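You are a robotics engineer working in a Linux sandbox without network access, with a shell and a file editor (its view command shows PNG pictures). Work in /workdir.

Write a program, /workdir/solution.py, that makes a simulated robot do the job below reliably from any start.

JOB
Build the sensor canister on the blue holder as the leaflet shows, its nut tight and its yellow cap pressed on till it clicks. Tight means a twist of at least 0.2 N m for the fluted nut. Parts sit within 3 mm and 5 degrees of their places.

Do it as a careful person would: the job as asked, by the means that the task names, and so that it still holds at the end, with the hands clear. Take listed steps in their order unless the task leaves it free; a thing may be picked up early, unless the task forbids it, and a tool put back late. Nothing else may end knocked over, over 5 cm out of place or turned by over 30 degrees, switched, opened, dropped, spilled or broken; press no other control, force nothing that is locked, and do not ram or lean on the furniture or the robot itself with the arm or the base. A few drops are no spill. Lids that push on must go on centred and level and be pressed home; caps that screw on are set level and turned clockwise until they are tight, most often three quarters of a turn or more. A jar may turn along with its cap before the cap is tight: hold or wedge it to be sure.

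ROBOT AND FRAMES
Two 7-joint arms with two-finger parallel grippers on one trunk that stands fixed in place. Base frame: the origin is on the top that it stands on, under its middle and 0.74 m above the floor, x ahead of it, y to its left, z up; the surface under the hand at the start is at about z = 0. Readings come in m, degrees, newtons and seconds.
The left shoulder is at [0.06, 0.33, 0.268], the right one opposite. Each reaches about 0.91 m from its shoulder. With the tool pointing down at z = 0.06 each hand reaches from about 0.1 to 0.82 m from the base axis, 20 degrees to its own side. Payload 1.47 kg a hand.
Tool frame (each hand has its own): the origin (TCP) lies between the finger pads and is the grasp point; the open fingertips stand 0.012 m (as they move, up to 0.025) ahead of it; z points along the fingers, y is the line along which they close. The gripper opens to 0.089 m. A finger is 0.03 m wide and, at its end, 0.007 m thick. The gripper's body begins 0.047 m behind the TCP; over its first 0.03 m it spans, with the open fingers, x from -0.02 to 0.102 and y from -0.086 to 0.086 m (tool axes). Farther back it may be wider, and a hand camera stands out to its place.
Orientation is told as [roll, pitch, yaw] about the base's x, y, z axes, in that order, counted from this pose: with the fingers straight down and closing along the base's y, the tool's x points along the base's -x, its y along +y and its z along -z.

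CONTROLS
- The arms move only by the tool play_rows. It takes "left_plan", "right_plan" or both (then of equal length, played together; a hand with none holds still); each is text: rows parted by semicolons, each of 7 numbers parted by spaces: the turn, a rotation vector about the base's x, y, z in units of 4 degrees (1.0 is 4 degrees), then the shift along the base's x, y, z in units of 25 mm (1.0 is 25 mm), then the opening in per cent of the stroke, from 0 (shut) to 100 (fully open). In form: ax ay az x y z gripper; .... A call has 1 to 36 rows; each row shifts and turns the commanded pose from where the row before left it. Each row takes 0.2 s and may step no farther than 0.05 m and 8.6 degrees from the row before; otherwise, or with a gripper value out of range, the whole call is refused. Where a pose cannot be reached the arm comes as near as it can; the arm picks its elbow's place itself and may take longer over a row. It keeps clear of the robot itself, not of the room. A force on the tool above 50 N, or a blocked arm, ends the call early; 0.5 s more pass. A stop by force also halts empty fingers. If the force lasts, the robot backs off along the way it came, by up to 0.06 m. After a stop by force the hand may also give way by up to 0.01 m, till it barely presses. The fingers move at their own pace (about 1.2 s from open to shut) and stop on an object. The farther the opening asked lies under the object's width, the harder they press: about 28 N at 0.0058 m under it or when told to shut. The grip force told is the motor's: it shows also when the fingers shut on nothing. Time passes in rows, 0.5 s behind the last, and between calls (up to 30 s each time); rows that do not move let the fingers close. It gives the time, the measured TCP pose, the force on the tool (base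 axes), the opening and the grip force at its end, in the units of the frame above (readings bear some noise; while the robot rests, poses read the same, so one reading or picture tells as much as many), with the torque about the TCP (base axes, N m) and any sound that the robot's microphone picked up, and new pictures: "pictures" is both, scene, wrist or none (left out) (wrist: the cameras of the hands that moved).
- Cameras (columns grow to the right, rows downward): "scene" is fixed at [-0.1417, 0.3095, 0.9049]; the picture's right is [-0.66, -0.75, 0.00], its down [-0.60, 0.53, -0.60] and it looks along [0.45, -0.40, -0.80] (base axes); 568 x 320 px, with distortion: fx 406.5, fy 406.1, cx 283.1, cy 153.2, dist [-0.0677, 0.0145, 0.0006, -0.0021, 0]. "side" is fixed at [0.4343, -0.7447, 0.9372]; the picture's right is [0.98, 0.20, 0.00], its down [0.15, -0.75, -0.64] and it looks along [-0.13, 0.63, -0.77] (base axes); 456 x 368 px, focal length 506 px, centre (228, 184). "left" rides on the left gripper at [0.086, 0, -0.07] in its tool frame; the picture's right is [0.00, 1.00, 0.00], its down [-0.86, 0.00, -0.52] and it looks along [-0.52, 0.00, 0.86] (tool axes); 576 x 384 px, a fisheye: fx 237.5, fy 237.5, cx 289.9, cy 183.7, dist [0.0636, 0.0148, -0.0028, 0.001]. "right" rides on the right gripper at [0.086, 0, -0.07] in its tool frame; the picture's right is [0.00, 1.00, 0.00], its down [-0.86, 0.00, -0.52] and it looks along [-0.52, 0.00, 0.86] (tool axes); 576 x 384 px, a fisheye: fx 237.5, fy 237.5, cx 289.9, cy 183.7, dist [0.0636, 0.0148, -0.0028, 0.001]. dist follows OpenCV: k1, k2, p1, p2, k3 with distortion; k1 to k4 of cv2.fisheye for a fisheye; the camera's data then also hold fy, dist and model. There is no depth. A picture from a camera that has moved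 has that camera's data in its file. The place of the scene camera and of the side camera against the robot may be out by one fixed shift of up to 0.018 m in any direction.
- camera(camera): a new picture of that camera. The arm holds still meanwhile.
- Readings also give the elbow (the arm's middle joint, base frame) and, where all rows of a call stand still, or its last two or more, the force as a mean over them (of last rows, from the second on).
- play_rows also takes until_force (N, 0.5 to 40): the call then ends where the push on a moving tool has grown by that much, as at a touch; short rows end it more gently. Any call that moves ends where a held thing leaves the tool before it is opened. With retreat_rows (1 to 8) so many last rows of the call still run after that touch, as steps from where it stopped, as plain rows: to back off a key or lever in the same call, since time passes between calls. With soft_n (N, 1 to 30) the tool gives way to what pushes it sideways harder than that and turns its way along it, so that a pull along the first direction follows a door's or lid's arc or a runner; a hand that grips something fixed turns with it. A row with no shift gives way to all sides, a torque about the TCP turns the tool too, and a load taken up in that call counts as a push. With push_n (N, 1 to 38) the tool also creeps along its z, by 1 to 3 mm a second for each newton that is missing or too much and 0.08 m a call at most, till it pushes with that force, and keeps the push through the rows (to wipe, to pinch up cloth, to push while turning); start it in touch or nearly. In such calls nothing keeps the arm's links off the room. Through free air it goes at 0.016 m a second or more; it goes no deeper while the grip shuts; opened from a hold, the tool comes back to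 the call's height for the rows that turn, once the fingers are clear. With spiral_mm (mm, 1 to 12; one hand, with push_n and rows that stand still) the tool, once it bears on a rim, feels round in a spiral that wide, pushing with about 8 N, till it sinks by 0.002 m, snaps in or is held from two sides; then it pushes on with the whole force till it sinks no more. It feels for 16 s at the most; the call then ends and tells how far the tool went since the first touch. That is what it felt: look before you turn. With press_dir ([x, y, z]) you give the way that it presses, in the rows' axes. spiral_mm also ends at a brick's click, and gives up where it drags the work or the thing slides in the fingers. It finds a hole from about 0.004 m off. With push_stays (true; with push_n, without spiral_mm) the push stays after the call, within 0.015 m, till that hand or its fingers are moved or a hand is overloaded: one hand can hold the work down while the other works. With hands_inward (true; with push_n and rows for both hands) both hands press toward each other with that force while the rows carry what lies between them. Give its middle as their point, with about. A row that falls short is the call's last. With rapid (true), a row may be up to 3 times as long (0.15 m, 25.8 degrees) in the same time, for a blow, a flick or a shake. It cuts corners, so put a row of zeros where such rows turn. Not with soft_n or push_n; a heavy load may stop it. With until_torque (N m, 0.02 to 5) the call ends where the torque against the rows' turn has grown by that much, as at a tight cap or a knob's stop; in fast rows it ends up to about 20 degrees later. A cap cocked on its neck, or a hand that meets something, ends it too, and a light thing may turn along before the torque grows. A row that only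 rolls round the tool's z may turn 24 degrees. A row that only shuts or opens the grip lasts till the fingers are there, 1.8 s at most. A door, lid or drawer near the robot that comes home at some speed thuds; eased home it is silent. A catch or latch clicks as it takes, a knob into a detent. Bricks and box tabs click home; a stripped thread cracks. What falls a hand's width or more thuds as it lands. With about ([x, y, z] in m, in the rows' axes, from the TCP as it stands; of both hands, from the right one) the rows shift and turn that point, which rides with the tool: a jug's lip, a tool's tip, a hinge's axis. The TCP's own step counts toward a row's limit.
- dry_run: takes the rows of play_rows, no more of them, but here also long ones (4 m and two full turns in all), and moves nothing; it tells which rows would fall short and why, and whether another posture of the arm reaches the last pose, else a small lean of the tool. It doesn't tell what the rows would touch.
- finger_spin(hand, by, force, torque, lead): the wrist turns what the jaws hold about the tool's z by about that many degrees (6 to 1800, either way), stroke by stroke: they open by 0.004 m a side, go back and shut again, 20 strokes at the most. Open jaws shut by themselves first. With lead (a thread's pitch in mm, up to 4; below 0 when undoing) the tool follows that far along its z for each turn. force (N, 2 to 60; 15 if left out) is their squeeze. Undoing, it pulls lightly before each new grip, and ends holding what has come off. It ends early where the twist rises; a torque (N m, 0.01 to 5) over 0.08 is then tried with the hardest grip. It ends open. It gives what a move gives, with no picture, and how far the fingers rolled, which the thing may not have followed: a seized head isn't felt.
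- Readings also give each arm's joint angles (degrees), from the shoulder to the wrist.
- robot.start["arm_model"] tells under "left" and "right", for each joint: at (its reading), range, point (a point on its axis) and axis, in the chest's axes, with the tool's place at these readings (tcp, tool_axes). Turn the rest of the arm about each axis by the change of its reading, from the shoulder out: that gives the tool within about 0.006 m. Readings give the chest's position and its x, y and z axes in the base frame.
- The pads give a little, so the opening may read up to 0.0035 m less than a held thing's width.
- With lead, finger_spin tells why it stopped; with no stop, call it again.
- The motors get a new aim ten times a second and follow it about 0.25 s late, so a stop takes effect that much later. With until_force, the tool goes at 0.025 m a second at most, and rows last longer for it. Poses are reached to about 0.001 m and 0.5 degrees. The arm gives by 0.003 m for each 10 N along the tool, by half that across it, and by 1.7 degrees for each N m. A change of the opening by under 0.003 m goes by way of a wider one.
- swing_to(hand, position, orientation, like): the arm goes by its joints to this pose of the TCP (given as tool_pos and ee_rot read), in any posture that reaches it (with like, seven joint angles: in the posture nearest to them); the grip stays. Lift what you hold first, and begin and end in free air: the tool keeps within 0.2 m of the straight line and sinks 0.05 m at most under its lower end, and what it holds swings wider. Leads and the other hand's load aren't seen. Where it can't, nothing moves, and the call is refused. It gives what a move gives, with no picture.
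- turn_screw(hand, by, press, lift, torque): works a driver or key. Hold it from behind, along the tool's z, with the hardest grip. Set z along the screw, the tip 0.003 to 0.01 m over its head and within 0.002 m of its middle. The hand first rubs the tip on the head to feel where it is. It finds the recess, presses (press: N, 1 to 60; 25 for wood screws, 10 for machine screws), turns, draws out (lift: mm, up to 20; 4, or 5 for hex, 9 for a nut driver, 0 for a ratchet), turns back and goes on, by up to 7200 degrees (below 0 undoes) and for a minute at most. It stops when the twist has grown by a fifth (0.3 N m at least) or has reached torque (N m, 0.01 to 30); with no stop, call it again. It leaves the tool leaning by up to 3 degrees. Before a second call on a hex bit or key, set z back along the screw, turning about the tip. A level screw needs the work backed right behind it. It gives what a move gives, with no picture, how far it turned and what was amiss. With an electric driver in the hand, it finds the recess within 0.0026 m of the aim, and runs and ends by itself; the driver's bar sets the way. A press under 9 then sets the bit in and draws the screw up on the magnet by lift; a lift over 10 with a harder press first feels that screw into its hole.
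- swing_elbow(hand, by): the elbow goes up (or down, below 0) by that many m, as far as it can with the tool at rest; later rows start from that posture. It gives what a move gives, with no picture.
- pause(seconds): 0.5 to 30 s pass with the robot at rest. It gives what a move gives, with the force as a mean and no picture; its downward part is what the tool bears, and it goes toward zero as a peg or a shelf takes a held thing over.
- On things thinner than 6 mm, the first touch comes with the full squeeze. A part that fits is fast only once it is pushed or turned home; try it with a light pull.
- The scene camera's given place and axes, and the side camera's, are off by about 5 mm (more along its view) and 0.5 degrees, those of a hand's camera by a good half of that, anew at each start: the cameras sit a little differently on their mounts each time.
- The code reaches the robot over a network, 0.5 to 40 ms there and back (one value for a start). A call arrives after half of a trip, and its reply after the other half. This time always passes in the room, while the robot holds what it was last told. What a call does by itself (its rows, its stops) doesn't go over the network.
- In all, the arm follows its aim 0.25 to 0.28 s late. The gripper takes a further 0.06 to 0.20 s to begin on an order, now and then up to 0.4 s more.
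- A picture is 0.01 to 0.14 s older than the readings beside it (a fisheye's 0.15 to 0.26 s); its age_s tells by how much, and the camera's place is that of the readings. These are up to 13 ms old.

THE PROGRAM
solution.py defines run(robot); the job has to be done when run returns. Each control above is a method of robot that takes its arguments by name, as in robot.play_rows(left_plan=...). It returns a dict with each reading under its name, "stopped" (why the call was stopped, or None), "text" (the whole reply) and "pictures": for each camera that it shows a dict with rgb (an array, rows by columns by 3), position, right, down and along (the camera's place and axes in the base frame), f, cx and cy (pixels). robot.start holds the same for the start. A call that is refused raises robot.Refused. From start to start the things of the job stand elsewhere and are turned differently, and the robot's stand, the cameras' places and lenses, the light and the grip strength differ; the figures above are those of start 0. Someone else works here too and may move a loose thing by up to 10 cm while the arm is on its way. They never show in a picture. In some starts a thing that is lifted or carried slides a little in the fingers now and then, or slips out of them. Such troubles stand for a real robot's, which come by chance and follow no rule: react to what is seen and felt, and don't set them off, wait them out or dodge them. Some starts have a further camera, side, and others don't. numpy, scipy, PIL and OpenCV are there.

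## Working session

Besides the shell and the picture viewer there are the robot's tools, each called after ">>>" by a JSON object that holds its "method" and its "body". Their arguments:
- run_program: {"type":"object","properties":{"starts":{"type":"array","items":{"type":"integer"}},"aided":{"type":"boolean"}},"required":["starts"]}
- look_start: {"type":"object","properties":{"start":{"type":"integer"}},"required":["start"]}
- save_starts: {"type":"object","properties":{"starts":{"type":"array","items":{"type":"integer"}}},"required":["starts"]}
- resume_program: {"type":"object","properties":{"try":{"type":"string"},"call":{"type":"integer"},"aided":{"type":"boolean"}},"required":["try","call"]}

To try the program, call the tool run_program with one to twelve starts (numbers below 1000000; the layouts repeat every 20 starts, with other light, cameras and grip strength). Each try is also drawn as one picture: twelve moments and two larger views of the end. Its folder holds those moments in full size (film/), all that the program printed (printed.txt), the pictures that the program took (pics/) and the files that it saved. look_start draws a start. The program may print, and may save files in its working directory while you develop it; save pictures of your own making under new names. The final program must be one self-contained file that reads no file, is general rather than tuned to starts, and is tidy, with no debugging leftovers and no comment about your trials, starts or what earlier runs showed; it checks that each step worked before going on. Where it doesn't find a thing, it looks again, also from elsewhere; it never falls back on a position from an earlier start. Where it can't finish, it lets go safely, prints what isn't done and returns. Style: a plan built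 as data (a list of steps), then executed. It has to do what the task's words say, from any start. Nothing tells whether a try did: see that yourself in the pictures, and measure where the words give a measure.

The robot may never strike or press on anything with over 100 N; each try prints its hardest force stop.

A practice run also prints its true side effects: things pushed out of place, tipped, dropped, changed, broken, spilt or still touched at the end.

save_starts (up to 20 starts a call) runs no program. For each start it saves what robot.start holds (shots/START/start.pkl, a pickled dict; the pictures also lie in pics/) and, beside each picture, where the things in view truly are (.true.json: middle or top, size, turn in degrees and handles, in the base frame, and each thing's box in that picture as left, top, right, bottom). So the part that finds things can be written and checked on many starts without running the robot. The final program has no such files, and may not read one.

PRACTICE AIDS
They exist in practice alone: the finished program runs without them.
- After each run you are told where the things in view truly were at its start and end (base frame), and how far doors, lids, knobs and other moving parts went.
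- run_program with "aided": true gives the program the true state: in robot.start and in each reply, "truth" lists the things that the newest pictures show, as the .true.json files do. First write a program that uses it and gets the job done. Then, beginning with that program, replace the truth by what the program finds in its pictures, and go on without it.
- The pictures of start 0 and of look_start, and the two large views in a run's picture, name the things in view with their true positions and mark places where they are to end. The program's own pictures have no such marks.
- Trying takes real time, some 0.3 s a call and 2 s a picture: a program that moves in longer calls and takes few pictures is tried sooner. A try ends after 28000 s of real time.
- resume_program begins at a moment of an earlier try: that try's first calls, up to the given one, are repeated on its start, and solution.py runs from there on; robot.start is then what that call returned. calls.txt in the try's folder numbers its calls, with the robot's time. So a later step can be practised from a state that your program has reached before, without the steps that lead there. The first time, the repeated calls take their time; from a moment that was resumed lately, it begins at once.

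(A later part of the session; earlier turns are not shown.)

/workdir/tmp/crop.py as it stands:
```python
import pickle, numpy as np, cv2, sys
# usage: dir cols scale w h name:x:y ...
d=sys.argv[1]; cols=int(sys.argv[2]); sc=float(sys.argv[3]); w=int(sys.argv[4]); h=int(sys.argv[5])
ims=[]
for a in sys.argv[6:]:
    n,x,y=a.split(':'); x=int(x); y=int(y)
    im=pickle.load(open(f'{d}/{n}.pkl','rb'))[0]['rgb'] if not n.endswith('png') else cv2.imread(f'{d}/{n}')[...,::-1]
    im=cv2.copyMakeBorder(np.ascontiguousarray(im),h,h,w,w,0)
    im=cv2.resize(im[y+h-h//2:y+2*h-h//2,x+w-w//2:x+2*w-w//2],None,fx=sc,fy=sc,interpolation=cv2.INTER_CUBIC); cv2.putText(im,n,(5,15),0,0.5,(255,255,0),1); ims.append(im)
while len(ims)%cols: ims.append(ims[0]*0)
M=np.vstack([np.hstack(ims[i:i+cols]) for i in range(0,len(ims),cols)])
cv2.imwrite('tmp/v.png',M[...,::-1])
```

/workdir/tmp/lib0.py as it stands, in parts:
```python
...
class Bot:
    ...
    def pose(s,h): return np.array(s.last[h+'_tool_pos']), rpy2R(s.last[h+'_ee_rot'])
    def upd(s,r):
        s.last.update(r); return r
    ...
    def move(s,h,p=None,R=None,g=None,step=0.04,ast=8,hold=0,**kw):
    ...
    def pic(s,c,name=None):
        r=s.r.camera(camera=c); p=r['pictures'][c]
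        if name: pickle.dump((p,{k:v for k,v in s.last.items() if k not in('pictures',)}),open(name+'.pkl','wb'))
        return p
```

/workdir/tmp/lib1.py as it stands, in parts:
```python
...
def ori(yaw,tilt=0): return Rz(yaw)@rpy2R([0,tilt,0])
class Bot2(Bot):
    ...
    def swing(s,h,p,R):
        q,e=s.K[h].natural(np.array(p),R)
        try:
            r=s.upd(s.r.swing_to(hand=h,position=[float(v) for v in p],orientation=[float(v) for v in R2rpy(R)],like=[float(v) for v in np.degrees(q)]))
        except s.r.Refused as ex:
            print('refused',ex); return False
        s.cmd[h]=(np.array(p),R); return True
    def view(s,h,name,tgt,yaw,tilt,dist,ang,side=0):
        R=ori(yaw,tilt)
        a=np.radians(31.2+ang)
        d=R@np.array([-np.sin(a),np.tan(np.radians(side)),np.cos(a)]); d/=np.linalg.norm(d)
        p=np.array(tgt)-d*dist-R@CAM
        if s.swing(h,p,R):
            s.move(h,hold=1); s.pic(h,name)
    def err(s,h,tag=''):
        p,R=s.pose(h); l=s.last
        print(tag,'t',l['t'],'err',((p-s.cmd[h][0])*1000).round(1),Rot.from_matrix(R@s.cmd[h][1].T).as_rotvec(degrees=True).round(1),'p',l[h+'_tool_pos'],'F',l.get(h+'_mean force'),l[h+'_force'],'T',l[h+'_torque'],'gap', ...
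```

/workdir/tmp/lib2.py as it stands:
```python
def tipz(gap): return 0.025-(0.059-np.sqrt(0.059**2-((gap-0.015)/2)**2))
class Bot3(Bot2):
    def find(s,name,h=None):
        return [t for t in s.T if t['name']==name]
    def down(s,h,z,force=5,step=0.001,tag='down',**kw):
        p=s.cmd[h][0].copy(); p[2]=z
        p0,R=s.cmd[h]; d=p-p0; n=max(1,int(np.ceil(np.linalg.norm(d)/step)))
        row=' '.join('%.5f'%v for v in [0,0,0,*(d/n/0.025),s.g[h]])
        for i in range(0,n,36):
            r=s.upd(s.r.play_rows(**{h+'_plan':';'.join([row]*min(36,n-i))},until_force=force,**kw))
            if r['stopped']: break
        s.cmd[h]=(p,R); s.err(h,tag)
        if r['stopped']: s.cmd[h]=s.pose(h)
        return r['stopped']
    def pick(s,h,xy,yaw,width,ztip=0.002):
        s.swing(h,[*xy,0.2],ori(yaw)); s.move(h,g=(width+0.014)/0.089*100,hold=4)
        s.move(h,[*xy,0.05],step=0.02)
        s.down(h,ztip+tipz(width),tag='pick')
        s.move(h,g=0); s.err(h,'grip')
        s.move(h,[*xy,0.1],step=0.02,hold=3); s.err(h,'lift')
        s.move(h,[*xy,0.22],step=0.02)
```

```bash
cd /workdir; grep -v "^{" runs/007_start4/printed.txt | sed 's/\] \[[-0-9., ]*\] T \[[^]]*\]/]/; s/ err \(\[[^]]*\]\) \[[^]]*\]/ \1/' | cut -c1-230 | head -36; python3 tmp/crop.py runs/007_start4 3 2.5 220 230 footover:288:200 footin:288:130 disc0:288:230 spacer0:288:230 battery0:288:230 board0:288:230
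```

```text
table 100 0.0120 t 20.1 [-0.1 -0.4  7.3] p [0.2999, 0.1996, 0.0123] F [-0.03, 0.13, -0.28] gap 0.0887 0.1 stopped in row 15 (left hand): the force on the tool changed by as much as was asked; the commanded pose now lies on the row
 t 21.6 [0. 0. 0.] p [0.2999, 0.1996, 0.0123] F [-0.13, 0.32, 0.14] gap 0.0887 0.1 None []
table 75 0.0190 t 30.8 [ 0.1 -0.2 14.5] p [0.3001, 0.1998, 0.0195] F [-0.03, 0.07, 0.06] gap 0.0667 0.1 stopped in row 17 (left hand): the force on the tool changed by as much as was asked; the commanded pose now lies on the row's
 t 32.4 [ 0.1 -0.1  0. ] p [0.3002, 0.1997, 0.0195] F [-0.06, 0.08, 0.13] gap 0.0667 0.1 None []
table 45 0.0237 t 41.5 [ 0.3  0.2 19.3] p [0.3003, 0.2002, 0.0243] F [-0.03, -0.14, 0.02] gap 0.0397 0.0 stopped in row 16 (left hand): the force on the tool changed by as much as was asked; the commanded pose now lies on the row'
 t 43.1 [ 0.1 -0.1  0.1] p [0.3004, 0.2001, 0.0244] F [-0.1, -0.19, 0.09] gap 0.0397 0.0 None []
table 8 0.0249 t 52.3 [-0.3  0.3 20.2] p [0.2997, 0.2003, 0.0252] F [-0.15, 0.03, 0.03] gap 0.0079 0.1 stopped in row 17 (left hand): the force on the tool changed by as much as was asked; the commanded pose now lies on the row's 
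 t 53.9 [ 0.1 -0.1  0. ] p [0.2998, 0.2002, 0.0252] F [0.03, -0.02, 0.23] gap 0.0079 0.1 None []
grip t 64.1 [-0.2  0.1  0. ] p [0.3838, 0.2851, 0.13] F [0.1, 0.05, -0.06] gap 0.008 23.8 None []
over t 74.4 [0.  0.3 0.1] p [0.357, -0.0497, 0.1471] F [0.27, -0.09, -2.38] gap 0.008 23.7 None []
down t 80.7 [-0.2  0.  11.4] p [0.3568, -0.05, 0.1364] F [0.27, -0.09, -2.38] gap 0.008 23.9 stopped in row 28 (left hand): the force on the tool changed by as much as was asked; the commanded pose now lies on the row's line, as f
 t 82.0 [ 0.2 -0.3  0.3] p [0.357, -0.0503, 0.1367] F [0.04, 0.02, -1.96] gap 0.008 23.5 None []
[{'name': 'canister foot', 'centre': [0.357, -0.05, 0.085], 'size': [0.066, 0.066, 0.157], 'yaw': -30.0, 'tilt': 0, 'foot_top_z': [0.006, 0.163]}]
pick t 104.2 [-0.1  0.2 -0.7] p [0.0939, 0.1172, 0.0254] F [0.03, 0.02, 0.12] gap 0.0506 0.2 None []
grip t 105.6 [ 0.   0.2 -0.7] p [0.094, 0.1172, 0.0254] F [-0.11, -0.1, 0.15] gap 0.0358 24.3 None []
lift t 107.5 [ 0.4  0.8 -0.4] p [0.0944, 0.1178, 0.0996] F [-0.02, 0.32, -0.75] gap 0.0358 23.8 None []
over t 118.1 [-0.6 -0.5 -0.1] p [0.3564, -0.0505, 0.1919] F [-0.02, 0.32, -0.75] gap 0.0358 24.2 None []
down t 133.6 [-0.6  0.2 -0.4] p [0.3564, -0.0498, 0.1196] F [-0.02, 0.32, -0.75] gap 0.0358 23.7 None []
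release t 135.1 [-0.6  0.2 -0.4] p [0.3564, -0.0498, 0.1196] F [0.06, -0.1, -0.12] gap 0.0461 0.1 None []
[{'name': 'ballast disc', 'centre': [0.357, -0.05, 0.04], 'size': [0.036, 0.036, 0.012], 'yaw': -116.0, 'tilt': 0, 'foot_top_z': [0.034, 0.046]}, {'name': 'ballast disc', 'centre': [0.367, 0.068, 0.006], 'size': [0.036, 0.036, 0.0
pick t 152.1 [-0.3  0.  -0.9] p [0.3667, 0.068, 0.0252] F [0.04, -0.01, -0.05] gap 0.0501 0.1 None []
grip t 154.1 [-0.3  0.  -0.8] p [0.3667, 0.068, 0.0253] F [0.09, 0.04, 0.22] gap 0.036 23.9 None []
lift t 156.1 [-0.6  0.   0.3] p [0.3664, 0.068, 0.1003] F [0.12, 0.28, -0.73] gap 0.036 23.0 None []
over t 166.1 [-0.6  0.1 -0.5] p [0.3564, -0.0499, 0.1915] F [0.12, 0.28, -0.73] gap 0.036 23.6 None []
down t 181.6 [-0.1 -0.1 -0.1] p [0.3569, -0.0501, 0.1199] F [0.12, 0.28, -0.73] gap 0.036 23.5 None []
release t 183.3 [-0.1 -0.1 -0.1] p [0.3569, -0.0501, 0.1199] F [0.1, 0.02, -0.16] gap 0.0462 0.0 None []
[{'name': 'ballast disc', 'centre': [0.357, -0.049, 0.04], 'size': [0.036, 0.036, 0.012], 'yaw': -116.0, 'tilt': 0, 'foot_top_z': [0.034, 0.046]}, {'name': 'ballast disc', 'centre': [0.357, -0.05, 0.052], 'size': [0.036, 0.036, 0.
pick t 200.6 [ 0.3  0.7 -1.3] p [0.3573, 0.1347, 0.0255] F [-0.07, -0.1, -0.08] gap 0.0381 0.1 None []
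grip t 201.9 [ 0.3  0.7 -1.2] p [0.3573, 0.1347, 0.0256] F [-0.14, 0.08, -0.2] gap 0.0237 23.9 None []
lift t 203.8 [-0.5 -0.1 -2.1] p [0.3565, 0.1339, 0.0979] F [-0.4, 0.24, 0.33] gap 0.0237 23.7 None []
over t 213.7 [-0.4  0.   0.1] p [0.3566, -0.05, 0.1921] F [-0.4, 0.24, 0.33] gap 0.0237 24.2 None []
down t 229.2 [ 0.2 -0.2 -0.3] p [0.3572, -0.0502, 0.1197] F [-0.4, 0.24, 0.33] gap 0.0237 24.0 None []
release t 231.0 [ 0.2 -0.1 -0.3] p [0.3572, -0.0501, 0.1197] F [-0.16, 0.16, -0.02] gap 0.0339 0.1 None []
[{'name': 'nylon spacer', 'centre': [0.358, -0.05, 0.063], 'size': [0.024, 0.024, 0.01], 'yaw': -138.0, 'tilt': 0, 'foot_top_z': [0.058, 0.068]}]
pick t 243.3 [ 0.  -0.2 -0.3] p [0.26, -0.0772, 0.0258] F [0.12, 0.14, 0.07] gap 0.0503 0.2 None []
grip t 244.7 [ 0.3  0.3 -0.4] p [0.2603, -0.0767, 0.0257] F [0.02, -0.09, 0.13] gap 0.036 24.3 None []
```

View /workdir/tmp/v.png

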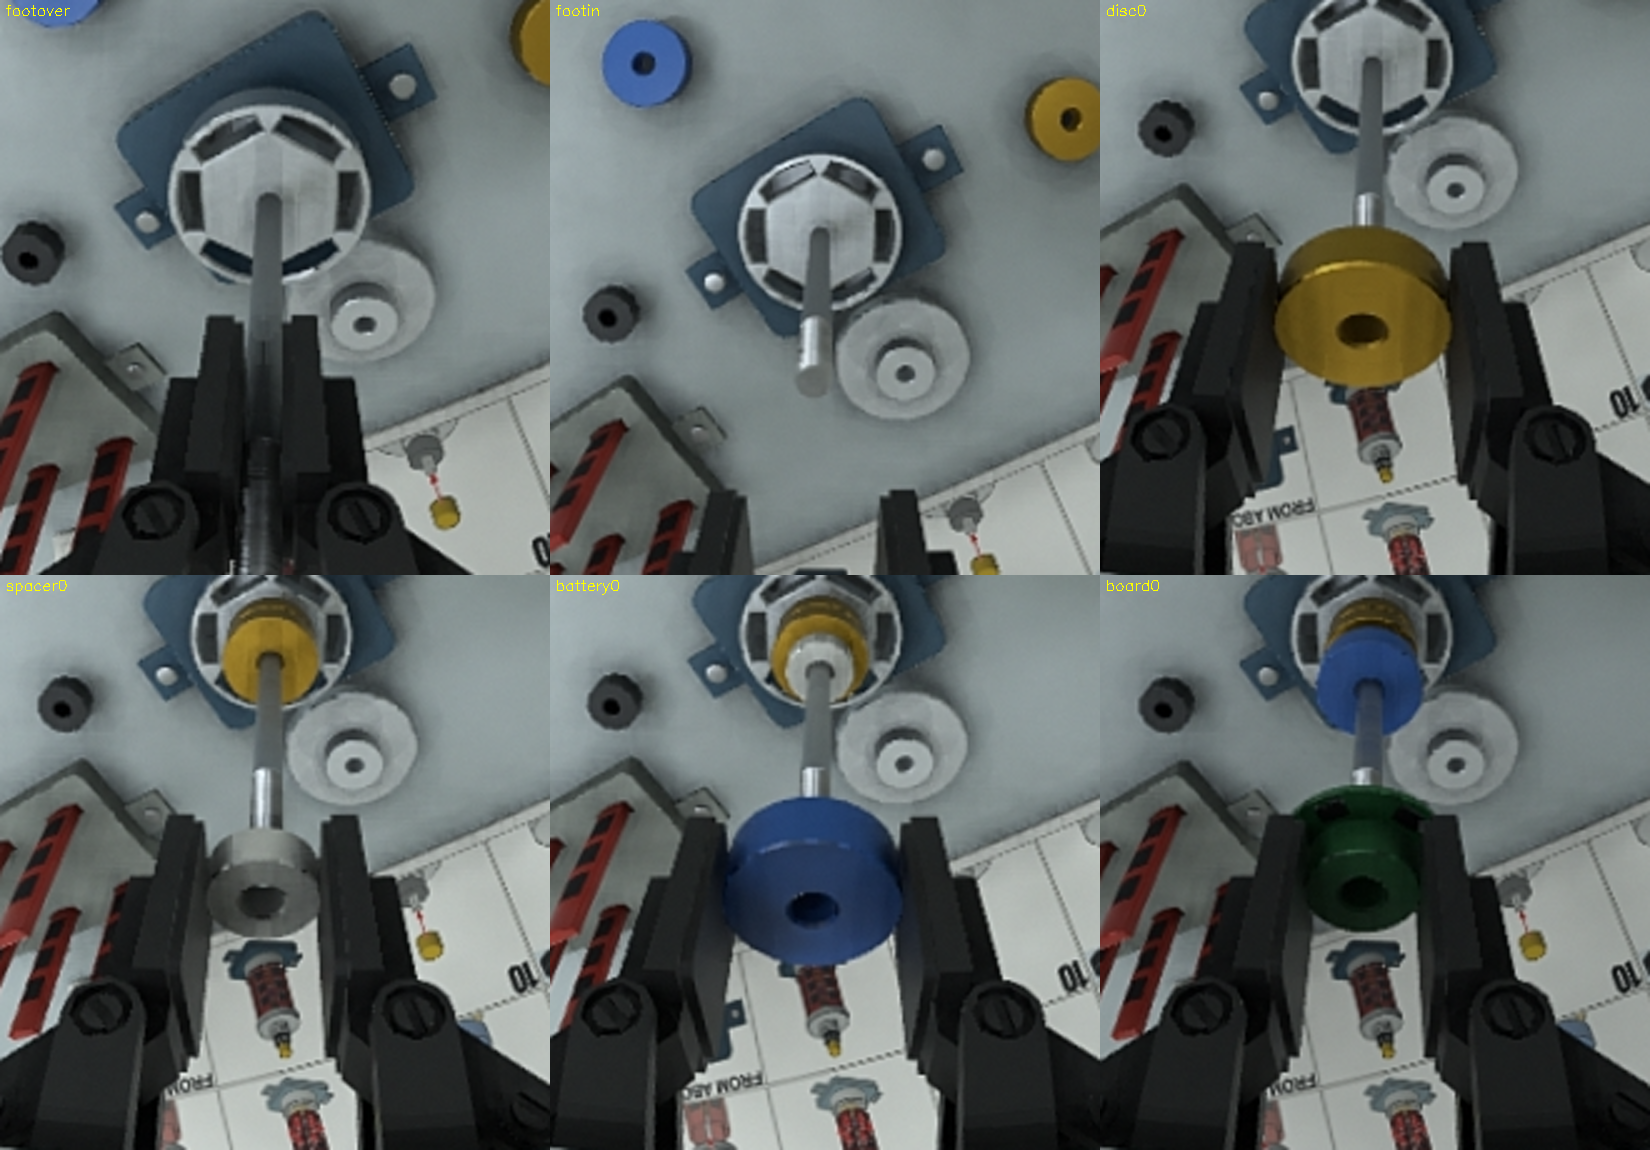

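```bash
cd /workdir
tail -3 runs/007_start4/calls.txt
cat tmp/lib0.py tmp/kin.py tmp/lib1.py tmp/lib2.py > solution.py; cat >> solution.py <<'E'
def run(robot):
    print(list(robot.start))
    b=Bot3(robot); h='right'
    H=np.array([0.357,-0.05,0])
    TH=30; th=np.radians(TH)
    # stave top centre in tool frame: corner (15,25.2) is 14 deep and 4.6 to the camera side
    up=np.array([-np.sin(th),0,-np.cos(th)]); side=np.array([np.cos(th),0,-np.sin(th)])
    G=np.array([0.015,0,0.0252])+up*0.014-side*0.0046
    print(G)
    S=[(0.392,-0.2),(0.392,-0.255),(0.392,-0.31),(0.452,-0.2),(0.452,-0.255),(0.452,-0.31)]
    b.move(h,g=22,hold=5)
    b.view(h,'rackA',[0.422,-0.255,0.08],90,0,0.15,-15)
    b.view(h,'rackB',[0.422,-0.255,0.08],-90,0,0.15,-15)
    b.view(h,'rackC',[0.422,-0.255,0.06],-30,-20,0.19,-5)
    for k,(xy,phi,opt) in enumerate(zip(S,(0,60,120,180,240,300),(-1,-1,-1,1,1,1))):
        R=ori(90*opt,-TH); print((R@up).round(2))
        p=np.array([*xy,0.104])-R@G
        b.swing(h,p+[0,0,0.08],R); b.move(h,p+[0,0,0.025],g=20,step=0.01,hold=1); b.pic(h,'pre%d'%k); b.down(h,p[2],4,tag='pick')
        b.move(h,g=0); b.err(h,'grip'); b.move(h,p+[0,0,0.03],step=0.004); b.move(h,p+[0,0,0.175],step=0.02)
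        R=ori(phi-90*opt,-TH); a=np.radians(phi)
        p=H+0.0255*np.array([np.cos(a),np.sin(a),0])+[0,0,0.134]-R@G
        b.swing(h,p+[0,0,0.14],R); b.move(h,p+[0,0,0.02],step=0.01); b.move(h,p+[0,0,0.005],step=0.002,hold=1); b.err(h,'over'); b.pic(h,'over%d'%k)
        print([t for t in b.last['truth'] if 'stave' in t['name'] and t['centre'][1]>-0.1])
        b.down(h,p[2]-0.03,4,0.0005); print('top z',b.pose(h)[0][2]+(R@G)[2])
        b.move(h,g=13,hold=2); b.err(h,'release')
        b.move(h,p+[0,0,0.02],step=0.004); b.pic(h,'after%d'%k); b.move(h,p+[0,0,0.09],step=0.02)
    print([t for t in b.last['truth'] if 'stave' in t['name'] and t['centre'][1]>-0.1])
    b.view(h,'top',H+[0,0,0.12],90,0,0.14,-25)
E
```

```text
115 309.4 s play_rows
116 309.5 s camera
117 316.5 s swing_to
```

>>> {"method": "resume_program", "body": {"try": "007_start4", "call": 117, "aided": true}}

```text
start 4: the program ran to its end; ended at 553 s after 113 calls; force stops 0; side effects: none; picture: runs/008_start4/film.png
truly, at the start (base frame, m): canister foot middle [0.384, 0.285, 0.079], turned -74.0 degrees; ballast disc middle [0.094, 0.117, 0.006], turned 170.0 degrees; ballast disc middle [0.367, 0.068, 0.006], turned -42.0 degrees; nylon spacer middle [0.357, 0.134, 0.005], turned 160.0 degrees; ring battery middle [0.26, -0.077, 0.007], turned -148.0 degrees; logger board middle [0.22, 0.021, 0.006], turned 33.0 degrees; force stave middle [0.392, -0.2, 0.054], turned -90.0 degrees; force stave middle [0.392, -0.255, 0.054], turned -90.0 degrees; force stave middle [0.392, -0.31, 0.054], turned -90.0 degrees; force stave middle [0.452, -0.2, 0.054], turned -90.0 degrees; force stave middle [0.452, -0.255, 0.054], turned -90.0 degrees; force stave middle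 [0.452, -0.31, 0.054], turned -90.0 degrees; canister lid middle [0.436, -0.05, 0.012], turned 66.0 degrees; fluted nut middle [0.342, -0.158, 0.008], turned 136.0 degrees; marker cap middle [0.324, -0.342, 0.008], turned 147.0 degrees; leaflet middle [0.619, -0.111, 0.133], turned -91.0 degrees
truly, at the end (base frame, m): canister foot middle [0.357, -0.05, 0.085], turned -29.0 degrees; ballast disc middle [0.357, -0.05, 0.04], turned -115.0 degrees; ballast disc middle [0.357, -0.05, 0.052], turned 21.0 degrees; nylon spacer middle [0.357, -0.05, 0.063], turned -139.0 degrees; ring battery middle [0.357, -0.05, 0.075], turned -168.0 degrees; logger board middle [0.357, -0.05, 0.088], turned 53.0 degrees; force stave middle [0.383, -0.05, 0.068], turned 91.0 degrees; force stave middle [0.37, -0.028, 0.068], turned 151.0 degrees; force stave middle [0.344, -0.028, 0.068], turned -149.0 degrees; force stave middle [0.331, -0.051, 0.068], turned -89.0 degrees; force stave middle [0.344, -0.073, 0.068], turned -29.0 degrees; force stave middle [0.371, -0.072, 0.068], turned 30.0 degrees; canister lid middle [0.436, -0.05, 0.012], turned 66.0 degrees; fluted nut middle [0.342, -0.158, 0.008], turned 136.0 degrees; marker cap middle [0.324, -0.342, 0.008], turned 147.0 degrees; leaflet middle [0.619, -0.111, 0.133], turned -91.0 degrees
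p [0.3739, -0.0699, 0.1549] F [0.04, 0.06, -0.13] [-0.1, 0.0, 0.1] T [-0.01, 0.02, 0.0] gap 0.0068 23.9 None []
[{'name': 'force stave', 'centre': [0.383, -0.051, 0.068], 'size': [0.021, 0.007, 0.1], 'yaw': 90.0, 'tilt': 0, 'foot_top_z': [0.018, 0.118]}, {'name': 'force stave', 'centre': [0.37, -0.028, 0.068], 'size': [0.021, 0.007, 0.1], 'yaw': 150.0, 'tilt': 0, 'foot_top_z': [0.018, 0.118]}, {'name': 'force stave', 'centre': [0.344, -0.028, 0.068], 'size': [0.021, 0.007, 0.1], 'yaw': -150.0, 'tilt': 0, 'foot_top_z': [0.018, 0.118]}, {'name': 'force stave', 'centre': [0.331, -0.05, 0.068], 'size': [0.021, 0.007, 0.1], 'yaw': -90.0, 'tilt': 0, 'foot_top_z': [0.018, 0.118]}, {'name': 'force stave', 'centre': [0.344, -0.073, 0.068], 'size': [0.021, 0.007, 0.1], 'yaw': -30.0, 'tilt': 0, 'foot_top_z': [0.018, 0.118]}, {'name': 'force stave', 'centre': [0.371, -0.072, 0.089], 'size': [0.021, 0.007, 0.1], 'yaw': 30.0, 'tilt': 0, 'foot_top_z': [0.039, 0.14]}]
down t 543.9 err [ 0.4 -0.2 14.1] [-0.3 -0.  -0.1] p [0.3738, -0.0702, 0.1334] F [0.04, 0.06, -0.13] [-0.4, 0.6, 0.7] T [-0.01, 0.01, 0.02] gap 0.0072 24.1 stopped in row 11 (right hand): the force on the tool changed by as much as was asked; the commanded pose now lies on the row's line, as far along as the tool got ["stopped in row 11 (right hand): the force on the tool changed by as much as was asked; the commanded pose now lies on the row's line, as far along as the tool got"]
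top z 0.11807615982463213
release t 545.2 err [ 0.2 -0.1  0.5] [-0.   0.1 -0. ] p [0.374, -0.0703, 0.1339] F [0.35, -0.22, 1.27] [0.8, -0.5, 0.3] T [-0.06, 0.05, 0.03] gap 0.0117 0.0 None []
[{'name': 'force stave', 'centre': [0.383, -0.05, 0.068], 'size': [0.021, 0.007, 0.1], 'yaw': 91.0, 'tilt': 0, 'foot_top_z': [0.018, 0.118]}, {'name': 'force stave', 'centre': [0.37, -0.028, 0.068], 'size': [0.021, 0.007, 0.1], 'yaw': 151.0, 'tilt': 0, 'foot_top_z': [0.018, 0.118]}, {'name': 'force stave', 'centre': [0.344, -0.028, 0.068], 'size': [0.021, 0.007, 0.1], 'yaw': -149.0, 'tilt': 0, 'foot_top_z': [0.018, 0.118]}, {'name': 'force stave', 'centre': [0.331, -0.051, 0.068], 'size': [0.021, 0.007, 0.1], 'yaw': -89.0, 'tilt': 0, 'foot_top_z': [0.018, 0.118]}, {'name': 'force stave', 'centre': [0.344, -0.073, 0.068], 'size': [0.021, 0.007, 0.1], 'yaw': -29.0, 'tilt': 0, 'foot_top_z': [0.018, 0.118]}, {'name': 'force stave', 'centre': [0.371, -0.072, 0.068], 'size': [0.021, 0.007, 0.1], 'yaw': 30.0, 'tilt': 0, 'foot_top_z': [0.018, 0.118]}]
```

```bash
cd /workdir; head -1 runs/008_start4/printed.txt | cut -c1-900; grep -E "^(pick|grip|over|down|top|release|refused)" runs/008_start4/printed.txt | sed 's/ err \(\[[^]]*\]\) \[[^]]*\]/ \1/; s/stopped in row.*/STOP/; s/ T \[[^]]*\]//' | cut -c1-150 | head -40; python3 tmp/crop.py runs/008_start4 4 2 200 240 rackA:288:120 rackC:288:140 pre0:288:200 over0:288:180 over2:288:180 over5:288:180 after5:288:180 top:288:120
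```

```text
['stopped', 'text', 't', 'left_tool_pos', 'left_ee_rot', 'left_force', 'left_torque', 'left_finger_gap', 'left_finger_force', 'left_joint angles', 'left_elbow', 'right_tool_pos', 'right_ee_rot', 'right_force', 'right_torque', 'right_finger_gap', 'right_finger_force', 'right_joint angles', 'right_elbow', 'chest position', 'chest axes', 'truth', 'pictures', 'arm_model']
pick t 336.9 [ 0.2 -0.   0.2] p [0.3922, -0.1958, 0.1195] F [-0.11, -0.08, -0.02] [-0.1, 0.6, 1.2] gap 0.018 0.1 None []
grip t 338.1 [ 0.3 -0.   0.1] p [0.3923, -0.1958, 0.1194] F [0.16, 0.09, -0.07] [0.6, 0.6, 0.4] gap 0.0073 23.7 None []
over t 351.6 [-0.3  0.7 -0.6] p [0.3822, -0.0535, 0.1537] F [0.16, 0.09, -0.07] [0.1, -0.4, -0.2] gap 0.0067 24.0 None []
down t 362.0 [ 0.2  0.  14.4] p [0.3827, -0.0542, 0.1337] F [0.16, 0.09, -0.07] [-0.2, 0.8, 1.1] gap 0.0067 23.8 STOP
top z 0.11837615982463216
release t 363.3 [ 0.   0.  -0.1] p [0.3827, -0.0542, 0.1336] F [0.25, -0.1, 0.08] [-0.3, -0.5, -1.0] gap 0.0122 0.0 None []
pick t 378.1 [ 0.   0.2 -0.3] p [0.392, -0.2506, 0.119] F [0.25, -0.1, 0.08] [0.3, -0.5, 0.6] gap 0.0178 0.0 None []
grip t 379.3 [ 0.   0.2 -0.4] p [0.392, -0.2506, 0.1189] F [-0.02, -0.19, 0.23] [0.0, 0.5, 0.5] gap 0.0071 23.4 None []
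over t 391.9 [ 0.  -0.1  0.3] p [0.3734, -0.0301, 0.1546] F [-0.02, -0.19, 0.23] [0.0, 0.9, 0.3] gap 0.0069 23.5 None []
down t 402.7 [ 0.8  0.1 13.6] p [0.3742, -0.0299, 0.1329] F [-0.02, -0.19, 0.23] [0.1, 0.5, 1.2] gap 0.0069 24.0 STOP
top z 0.11757615982463214
release t 404.0 [-0.7 -0.5  0.1] p [0.3735, -0.0304, 0.133] F [0.01, 0.05, -0.15] [-0.5, 0.3, 0.1] gap 0.0122 0.0 None []
pick t 418.3 [-0.4  0.1 -0.2] p [0.3916, -0.3057, 0.1191] F [0.01, 0.05, -0.15] [-1.0, 0.5, 0.0] gap 0.018 0.0 None []
grip t 419.4 [-0.4  0.1 -0.3] p [0.3916, -0.3057, 0.119] F [-0.07, -0.21, -0.06] [-0.7, 0.7, 0.6] gap 0.0071 24.1 None []
over t 431.5 [ 0.5 -0.2  0.3] p [0.3484, -0.026, 0.1546] F [-0.07, -0.21, -0.06] [0.2, 0.5, 0.2] gap 0.0067 24.4 None []
down t 442.2 [-0.2  0.5 13.7] p [0.3477, -0.0253, 0.133] F [-0.07, -0.21, -0.06] [-0.5, 0.5, 0.1] gap 0.0067 23.7 STOP
top z 0.11767615982463214
release t 443.5 [0. 0. 0.] p [0.3477, -0.0253, 0.133] F [0.04, 0.01, 0.1] [-0.4, 0.0, 0.1] gap 0.012 0.1 None []
pick t 458.4 [ 0.  -0.1  0.3] p [0.452, -0.2043, 0.1196] F [0.04, 0.01, 0.1] [0.8, 0.4, -0.8] gap 0.0182 0.0 None []
grip t 459.8 [-0.1 -0.1  0.2] p [0.4519, -0.2043, 0.1195] F [0.03, 0.09, -0.13] [0.2, 0.5, 0.6] gap 0.0067 24.2 None []
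over t 470.8 [0.2 0.1 0.6] p [0.3317, -0.0541, 0.1549] F [0.03, 0.09, -0.13] [-0.3, -0.4, -0.9] gap 0.0067 23.9 None []
down t 475.0 [ 0.  -0.1 27.6] p [0.3315, -0.0543, 0.1469] F [0.03, 0.09, -0.13] [0.4, -1.1, 0.4] gap 0.0067 23.8 STOP
top z 0.13157615982463214
release t 476.8 [-0.1  0.   1.3] p [0.3314, -0.0543, 0.1482] F [-0.07, -0.08, 0.02] [-0.8, 0.1, -0.2] gap 0.0119 0.0 None []
pick t 490.4 [0.5 0.  0.7] p [0.4525, -0.2592, 0.12] F [-0.07, -0.08, 0.02] [-0.7, 0.5, 0.6] gap 0.0182 0.0 None []
grip t 491.5 [0.5 0.  0.6] p [0.4525, -0.2592, 0.1199] F [0.16, -0.15, 0.08] [-0.7, -0.4, -0.5] gap 0.0065 23.9 None []
over t 502.6 [ 0.  -0.1  0.9] p [0.3479, -0.0743, 0.1552] F [0.16, -0.15, 0.08] [1.3, -0.2, -0.6] gap 0.0065 24.3 None []
down t 506.9 [ 0.1 -0.4 28.1] p [0.348, -0.0746, 0.1474] F [0.16, -0.15, 0.08] [-0.9, -0.1, 0.2] gap 0.0065 24.3 STOP
top z 0.13207615982463214
release t 508.2 [0. 0. 0.] p [0.348, -0.0746, 0.1474] F [-0.12, -0.1, -0.04] [-0.5, 0.4, -0.8] gap 0.0119 0.0 None []
pick t 520.5 [ 0.2  0.2 -0.5] p [0.4522, -0.314, 0.1188] F [-0.12, -0.1, -0.04] [-0.4, -0.5, -0.8] gap 0.018 0.0 None []
grip t 521.6 [0.  0.2 0.1] p [0.452, -0.314, 0.1194] F [0.04, 0.06, -0.13] [-0.6, -0.1, -0.7] gap 0.0068 24.1 None []
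over t 533.3 [0.5 0.1 0.6] p [0.3739, -0.0699, 0.1549] F [0.04, 0.06, -0.13] [-0.1, 0.0, 0.1] gap 0.0068 23.9 None []
down t 543.9 [ 0.4 -0.2 14.1] p [0.3738, -0.0702, 0.1334] F [0.04, 0.06, -0.13] [-0.4, 0.6, 0.7] gap 0.0072 24.1 STOP
top z 0.11807615982463213
release t 545.2 [ 0.2 -0.1  0.5] p [0.374, -0.0703, 0.1339] F [0.35, -0.22, 1.27] [0.8, -0.5, 0.3] gap 0.0117 0.0 None []
```

View /workdir/tmp/v.png

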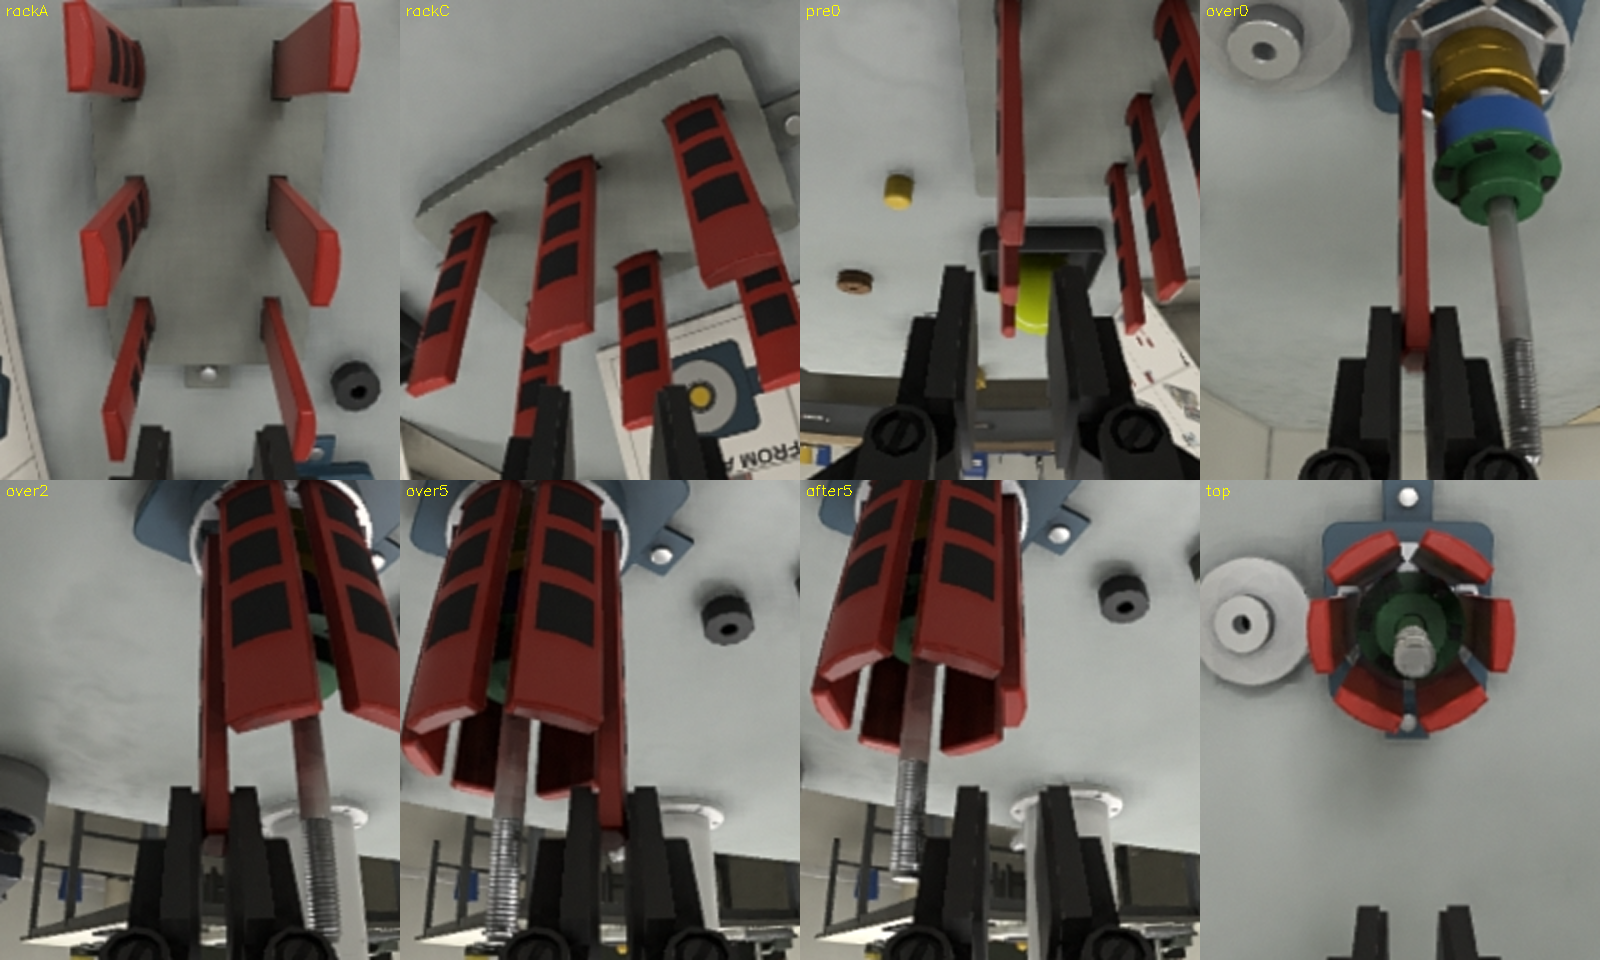

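```bash
cd /workdir
tail -1 runs/008_start4/calls.txt
cat tmp/lib0.py tmp/kin.py tmp/lib1.py tmp/lib2.py > solution.py; cat >> solution.py <<'E'
def run(robot):
    b=Bot3(robot); h='right'
    H=np.array([0.357,-0.05,0])
    def tr(n): print([t for t in b.last['truth'] if n in t['name']])
    b.swing(h,[0.4,-0.05,0.24],ori(165)); b.move(h,g=48,hold=4)
    b.view(h,'lidA',[0.436,-0.05,0.02],165,0,0.27,-12)
    R=ori(165,-12); G=np.array([0.003,0,0.0245])
    p=np.array([0.436,-0.05,0.0175])-R@G
    b.swing(h,p+[0.0,0,0.2],R); b.move(h,p+[0,0,0.04],step=0.01); b.pic(h,'lidB'); b.down(h,p[2],4)
    b.move(h,g=0); b.err(h,'grip'); b.move(h,p+[0.0,0,0.01],step=0.005); b.move(h,p+[0.015,0,0.03],step=0.005); b.move(h,p+[0.015,0,0.2],step=0.01,hold=3); b.err(h,'lift'); b.pic(h,'lidC')
    b.swing('left',[0.38,0.2,0.25],ori(-90)); b.view('left','lidunder',[0.45,-0.05,0.205],-70,-80,0.2,-10)
    b.swing('left',[0.35,0.4,0.3],ori(0))
    p=H+[0,0,0.0175+0.166]-R@G
    b.move(h,p+[0,0,0.01],step=0.01); b.move(h,p,step=0.003,hold=1); b.err(h,'over')
    b.down(h,p[2]-0.07,8,0.001); b.move(h,hold=3); b.err(h); b.pic(h,'lidD'); tr('lid')
    b.move(h,g=48,hold=1); b.move(h,p+[0,0,0.04],step=0.01); b.pic(h,'lidE'); tr('lid')
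    b.pick(h,[0.342,-0.158],75,0.026,0.002); b.pic(h,'nutA')
    b.swing(h,H+[0,0,0.22],ori(90)); b.move(h,H+[0,0,0.194],step=0.005,hold=1); b.err(h,'over')
    b.down(h,0.15,5,0.0005); b.move(h,hold=3); b.err(h); b.pic(h,'nutB'); tr('nut')
    print(b.last['text'])
E
```

```text
230 553.2 s camera
```

>>> {"method": "resume_program", "body": {"try": "008_start4", "call": 230, "aided": true}}

```text
start 4: the program ran to its end; ended at 646 s after 43 calls; force stops 0; side effects: can nut is still touched; picture: runs/009_start4/film.png
truly, at the start (base frame, m): canister foot middle [0.384, 0.285, 0.079], turned -74.0 degrees; ballast disc middle [0.094, 0.117, 0.006], turned 170.0 degrees; ballast disc middle [0.367, 0.068, 0.006], turned -42.0 degrees; nylon spacer middle [0.357, 0.134, 0.005], turned 160.0 degrees; ring battery middle [0.26, -0.077, 0.007], turned -148.0 degrees; logger board middle [0.22, 0.021, 0.006], turned 33.0 degrees; force stave middle [0.392, -0.2, 0.054], turned -90.0 degrees; force stave middle [0.392, -0.255, 0.054], turned -90.0 degrees; force stave middle [0.392, -0.31, 0.054], turned -90.0 degrees; force stave middle [0.452, -0.2, 0.054], turned -90.0 degrees; force stave middle [0.452, -0.255, 0.054], turned -90.0 degrees; force stave middle [0.452, -0.31, 0.054], turned -90.0 degrees; canister lid middle [0.436, -0.05, 0.012], turned 66.0 degrees; fluted nut middle [0.342, -0.158, 0.008], turned 136.0 degrees; marker cap middle [0.324, -0.342, 0.008], turned 147.0 degrees; leaflet middle [0.619, -0.111, 0.133], turned -91.0 degrees
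truly, at the end (base frame, m): canister foot middle [0.357, -0.051, 0.085], turned -30.0 degrees; ballast disc middle [0.357, -0.05, 0.04], turned -116.0 degrees; ballast disc middle [0.357, -0.051, 0.052], turned 20.0 degrees; nylon spacer middle [0.357, -0.051, 0.063], turned -139.0 degrees; ring battery middle [0.356, -0.051, 0.075], turned -169.0 degrees; logger board middle [0.356, -0.051, 0.088], turned 53.0 degrees; force stave middle [0.383, -0.051, 0.068], turned 90.0 degrees; force stave middle [0.37, -0.028, 0.068], turned 150.0 degrees; force stave middle [0.344, -0.028, 0.068], turned -150.0 degrees; force stave middle [0.331, -0.05, 0.068], turned -90.0 degrees; force stave middle [0.344, -0.073, 0.068], turned -30.0 degrees; force stave middle [0.37, -0.073, 0.068], turned 30.0 degrees; canister lid middle [0.357, -0.051, 0.123], turned 66.0 degrees; fluted nut middle [0.357, -0.05, 0.149], turned 150.0 degrees; marker cap middle [0.324, -0.342, 0.008], turned 147.0 degrees; leaflet middle [0.619, -0.111, 0.133], turned -91.0 degrees
 0.123], 'size': [0.066, 0.066, 0.023], 'yaw': 66.0, 'tilt': 0, 'foot_top_z': [0.111, 0.134]}]
[{'name': 'canister lid', 'centre': [0.357, -0.05, 0.123], 'size': [0.066, 0.066, 0.023], 'yaw': 66.0, 'tilt': 0, 'foot_top_z': [0.111, 0.134]}]
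pick t 623.6 err [-0.2  0.1 -0.7] [ 0.3 -0.1  0.1] p [0.3418, -0.1579, 0.026] F [-0.02, 0.01, 0.12] [0.6, -0.5, -0.6] T [-0.02, 0.01, -0.02] gap 0.0402 0.0 None []
grip t 624.8 err [-0.2  0.1 -0.7] [ 0.3 -0.1  0.1] p [0.3418, -0.1579, 0.026] F [0.34, 0.1, 0.03] [0.0, -0.6, 0.5] T [0.0, 0.03, 0.01] gap 0.0256 24.2 None []
lift t 626.7 err [-0.6  0.3 -1.8] [0.  0.1 0.1] p [0.3414, -0.1577, 0.0982] F [-0.01, 0.0, -0.34] [0.8, 0.0, -0.6] T [0.02, 0.0, -0.01] gap 0.0256 24.0 None []
over t 632.2 err [-0.1 -0.5  0.5] [-0.1  0.  -0.1] p [0.3569, -0.0505, 0.1945] F [-0.01, 0.0, -0.34] [0.5, -0.4, 0.1] T [0.0, 0.01, -0.01] gap 0.0256 23.8 None []
down t 645.1 err [ 0.  -0.3 17.2] [ 0.   0.  -0.1] p [0.357, -0.0503, 0.1672] F [-0.01, 0.0, -0.34] [-0.4, 0.2, 0.3] T [0.01, -0.02, 0.02] gap 0.0256 23.8 stopped in row 23 (right hand): the force on the tool changed by as much as was asked; the commanded pose now lies on the row's line, as far along as the tool got ["stopped in row 23 (right hand): the force on the tool changed by as much as was asked; the commanded pose now lies on the row's line, as far along as the tool got"]
 t 646.4 err [0.1 0.1 0. ] [-0.1  0.  -0. ] p [0.3571, -0.0502, 0.1672] F [-0.06, -0.47, 0.16] [1.0, -0.4, 0.4] T [0.01, 0.03, -0.03] gap 0.0256 24.1 None []
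[{'name': 'fluted nut', 'centre': [0.357, -0.05, 0.149], 'size': [0.026, 0.026, 0.016], 'yaw': 150.0, 'tilt': 0, 'foot_top_z': [0.141, 0.157]}]
t: 646.4
left_tool_pos: [0.3499, 0.4001, 0.2999]
left_ee_rot: [0.0, 0.1, 0.1]
left_force: [-0.4, -0.9, -0.3]
left_mean force: [0.08, 0.24, -0.21]
left_torque: [0.0, 0.01, 0.02]
left_finger_gap: 0.0888
left_finger_force: 0.1
left_joint angles: [-13.3, -35.7, -0.2, 136.8, -0.2, 79.0, 166.6]
left_elbow: [-0.0642, 0.2988, 0.5374]
right_tool_pos: [0.3571, -0.0502, 0.1672]
right_ee_rot: [0.0, 0.1, 89.9]
right_force: [1.0, -0.4, 0.4]
right_mean force: [-0.06, -0.47, 0.16]
right_torque: [0.01, 0.03, -0.03]
right_finger_gap: 0.0256
right_finger_force: 24.1
right_joint angles: [40.2, -7.2, 3.0, 135.4, 0.5, 51.8, 133.0]
right_elbow: [0.0699, -0.3176, 0.5646]
right joints allow a turn about the tool's z of: [40.0, -310.0]
chest position: [-0.0001, -0.0001, 0.2683]
chest axes: [[1.0, 0.0, 0.0], [0.0, 1.0, 0.0], [0.0, 0.0, 1.0]]
```

```bash
cd /workdir; tail -1 runs/009_start4/calls.txt; grep -E "^(pick|grip|over|down|top|release|refused|lift| t)" runs/009_start4/printed.txt | sed 's/ err \(\[[^]]*\]\) \[[^]]*\]/ \1/; s/stopped in row.*/STOP/; s/ T \[[^]]*\]//' | cut -c1-150 | head -7; python3 tmp/crop.py runs/009_start4 4 2 200 240 lidA:288:120 lidB:288:170 lidC:288:230 lidunder:288:140 lidD:288:230 lidE:288:180 nutA:288:230 nutB:288:230
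```

```text
273 646.5 s camera
down t 570.9 [ 0.4 -0.   0.7] p [0.4385, -0.0506, 0.0428] F [-0.15, -0.24, 0.02] [-0.9, 0.7, -0.2] gap 0.0428 0.0 None []
grip t 572.2 [ 0.5 -0.   0.7] p [0.4386, -0.0506, 0.0428] F [-0.12, 0.11, -0.14] [-0.2, -0.7, 0.4] gap 0.0279 24.0 None []
lift t 579.8 [-0.4 -0.  -0.1] p [0.4527, -0.0506, 0.242] F [0.11, 0.06, -0.61] [0.6, 0.6, -0.2] gap 0.0279 24.0 None []
over t 594.0 [ 0.3 -0.  -0.6] p [0.3594, -0.0506, 0.2075] F [0.03, 0.16, -0.72] [0.3, 0.7, -0.8] gap 0.0279 23.7 None []
down t 606.9 [ 0.6  0.4 15.7] p [0.3597, -0.0502, 0.1538] F [0.03, 0.16, -0.72] [0.4, -0.5, 1.4] gap 0.0279 23.3 STOP
 t 608.2 [0. 0. 0.] p [0.3597, -0.0502, 0.1538] F [-0.37, -0.13, 0.39] [-1.1, 0.1, 1.3] gap 0.0279 24.3 None []
pick t 623.6 [-0.2  0.1 -0.7] p [0.3418, -0.1579, 0.026] F [-0.02, 0.01, 0.12] [0.6, -0.5, -0.6] gap 0.0402 0.0 None []
```

View /workdir/tmp/v.png

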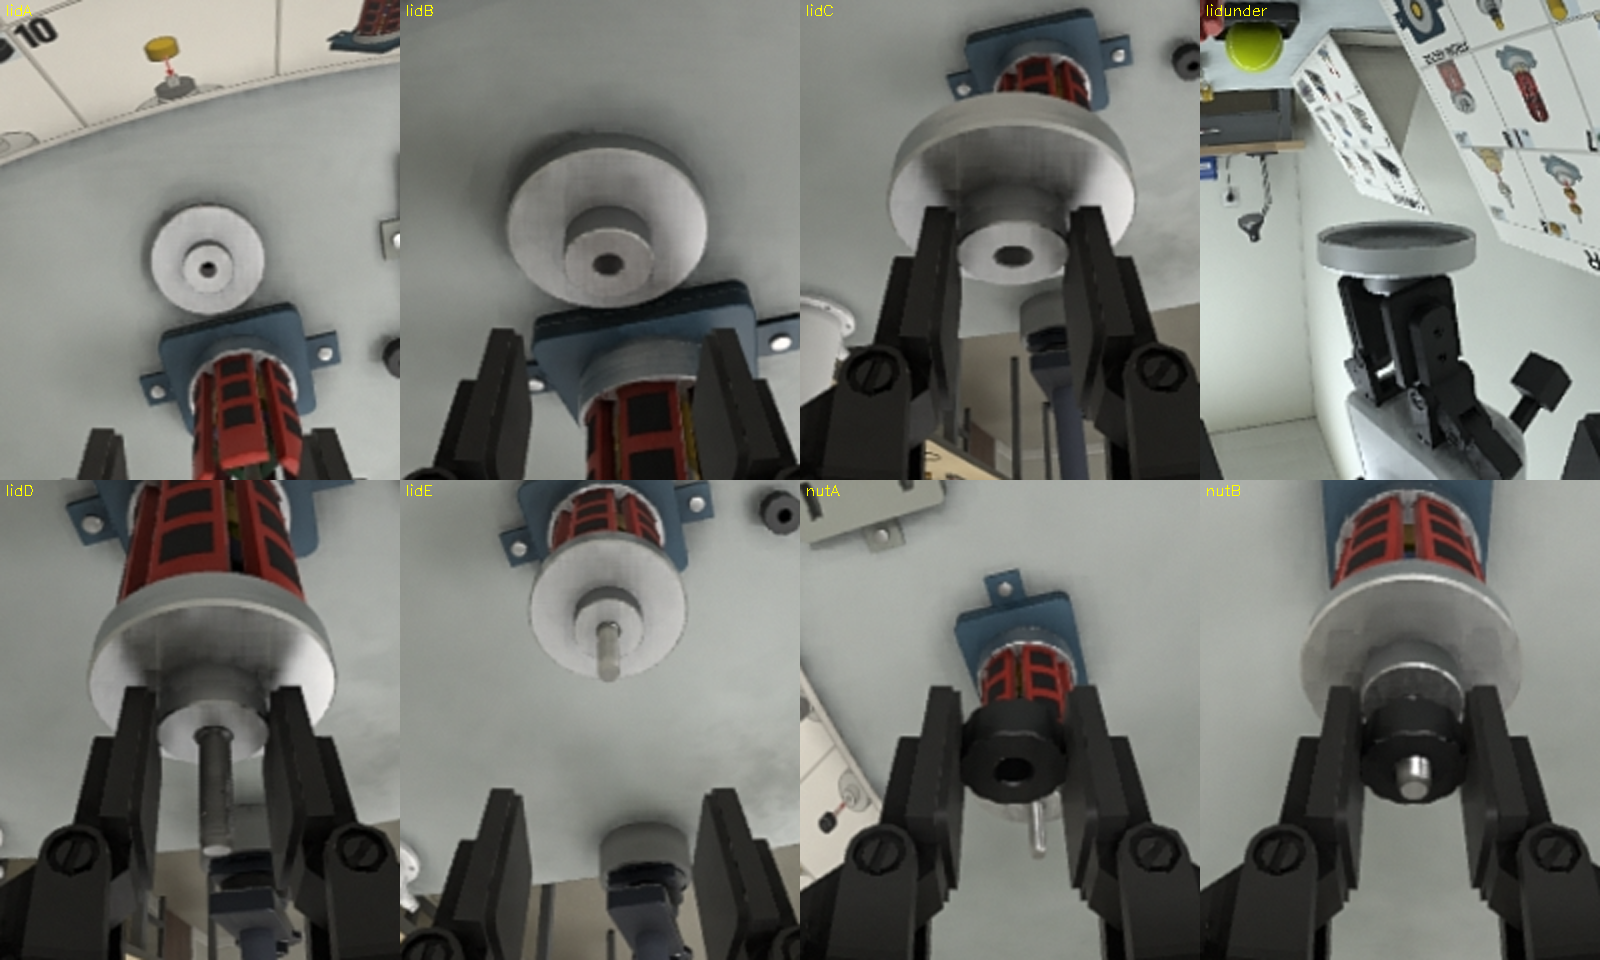

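```bash
cd /workdir; cat tmp/lib0.py tmp/kin.py tmp/lib1.py tmp/lib2.py > solution.py; cat >> solution.py <<'E'
def run(robot):
    b=Bot3(robot); h='right'; b.g[h]=0
    H=np.array([0.357,-0.05,0])
    def tr(n): print([(t['centre'],t['yaw'],t['foot_top_z']) for t in b.last['truth'] if n in t['name']])
    for i in range(8):
        r=b.upd(robot.finger_spin(hand=h,by=360,lead=1.25,torque=0.3)); b.cmd[h]=b.pose(h); b.err(h,'spin'); print(b.last[h+'_ee_rot'],b.last[h+'_joint angles']); b.pic(h); tr('nut'); tr('foot')
        if r['stopped'] or 'twist' in r['text']: print(r['text']); print(list(r)); break
E
```

```text
(no output)
```

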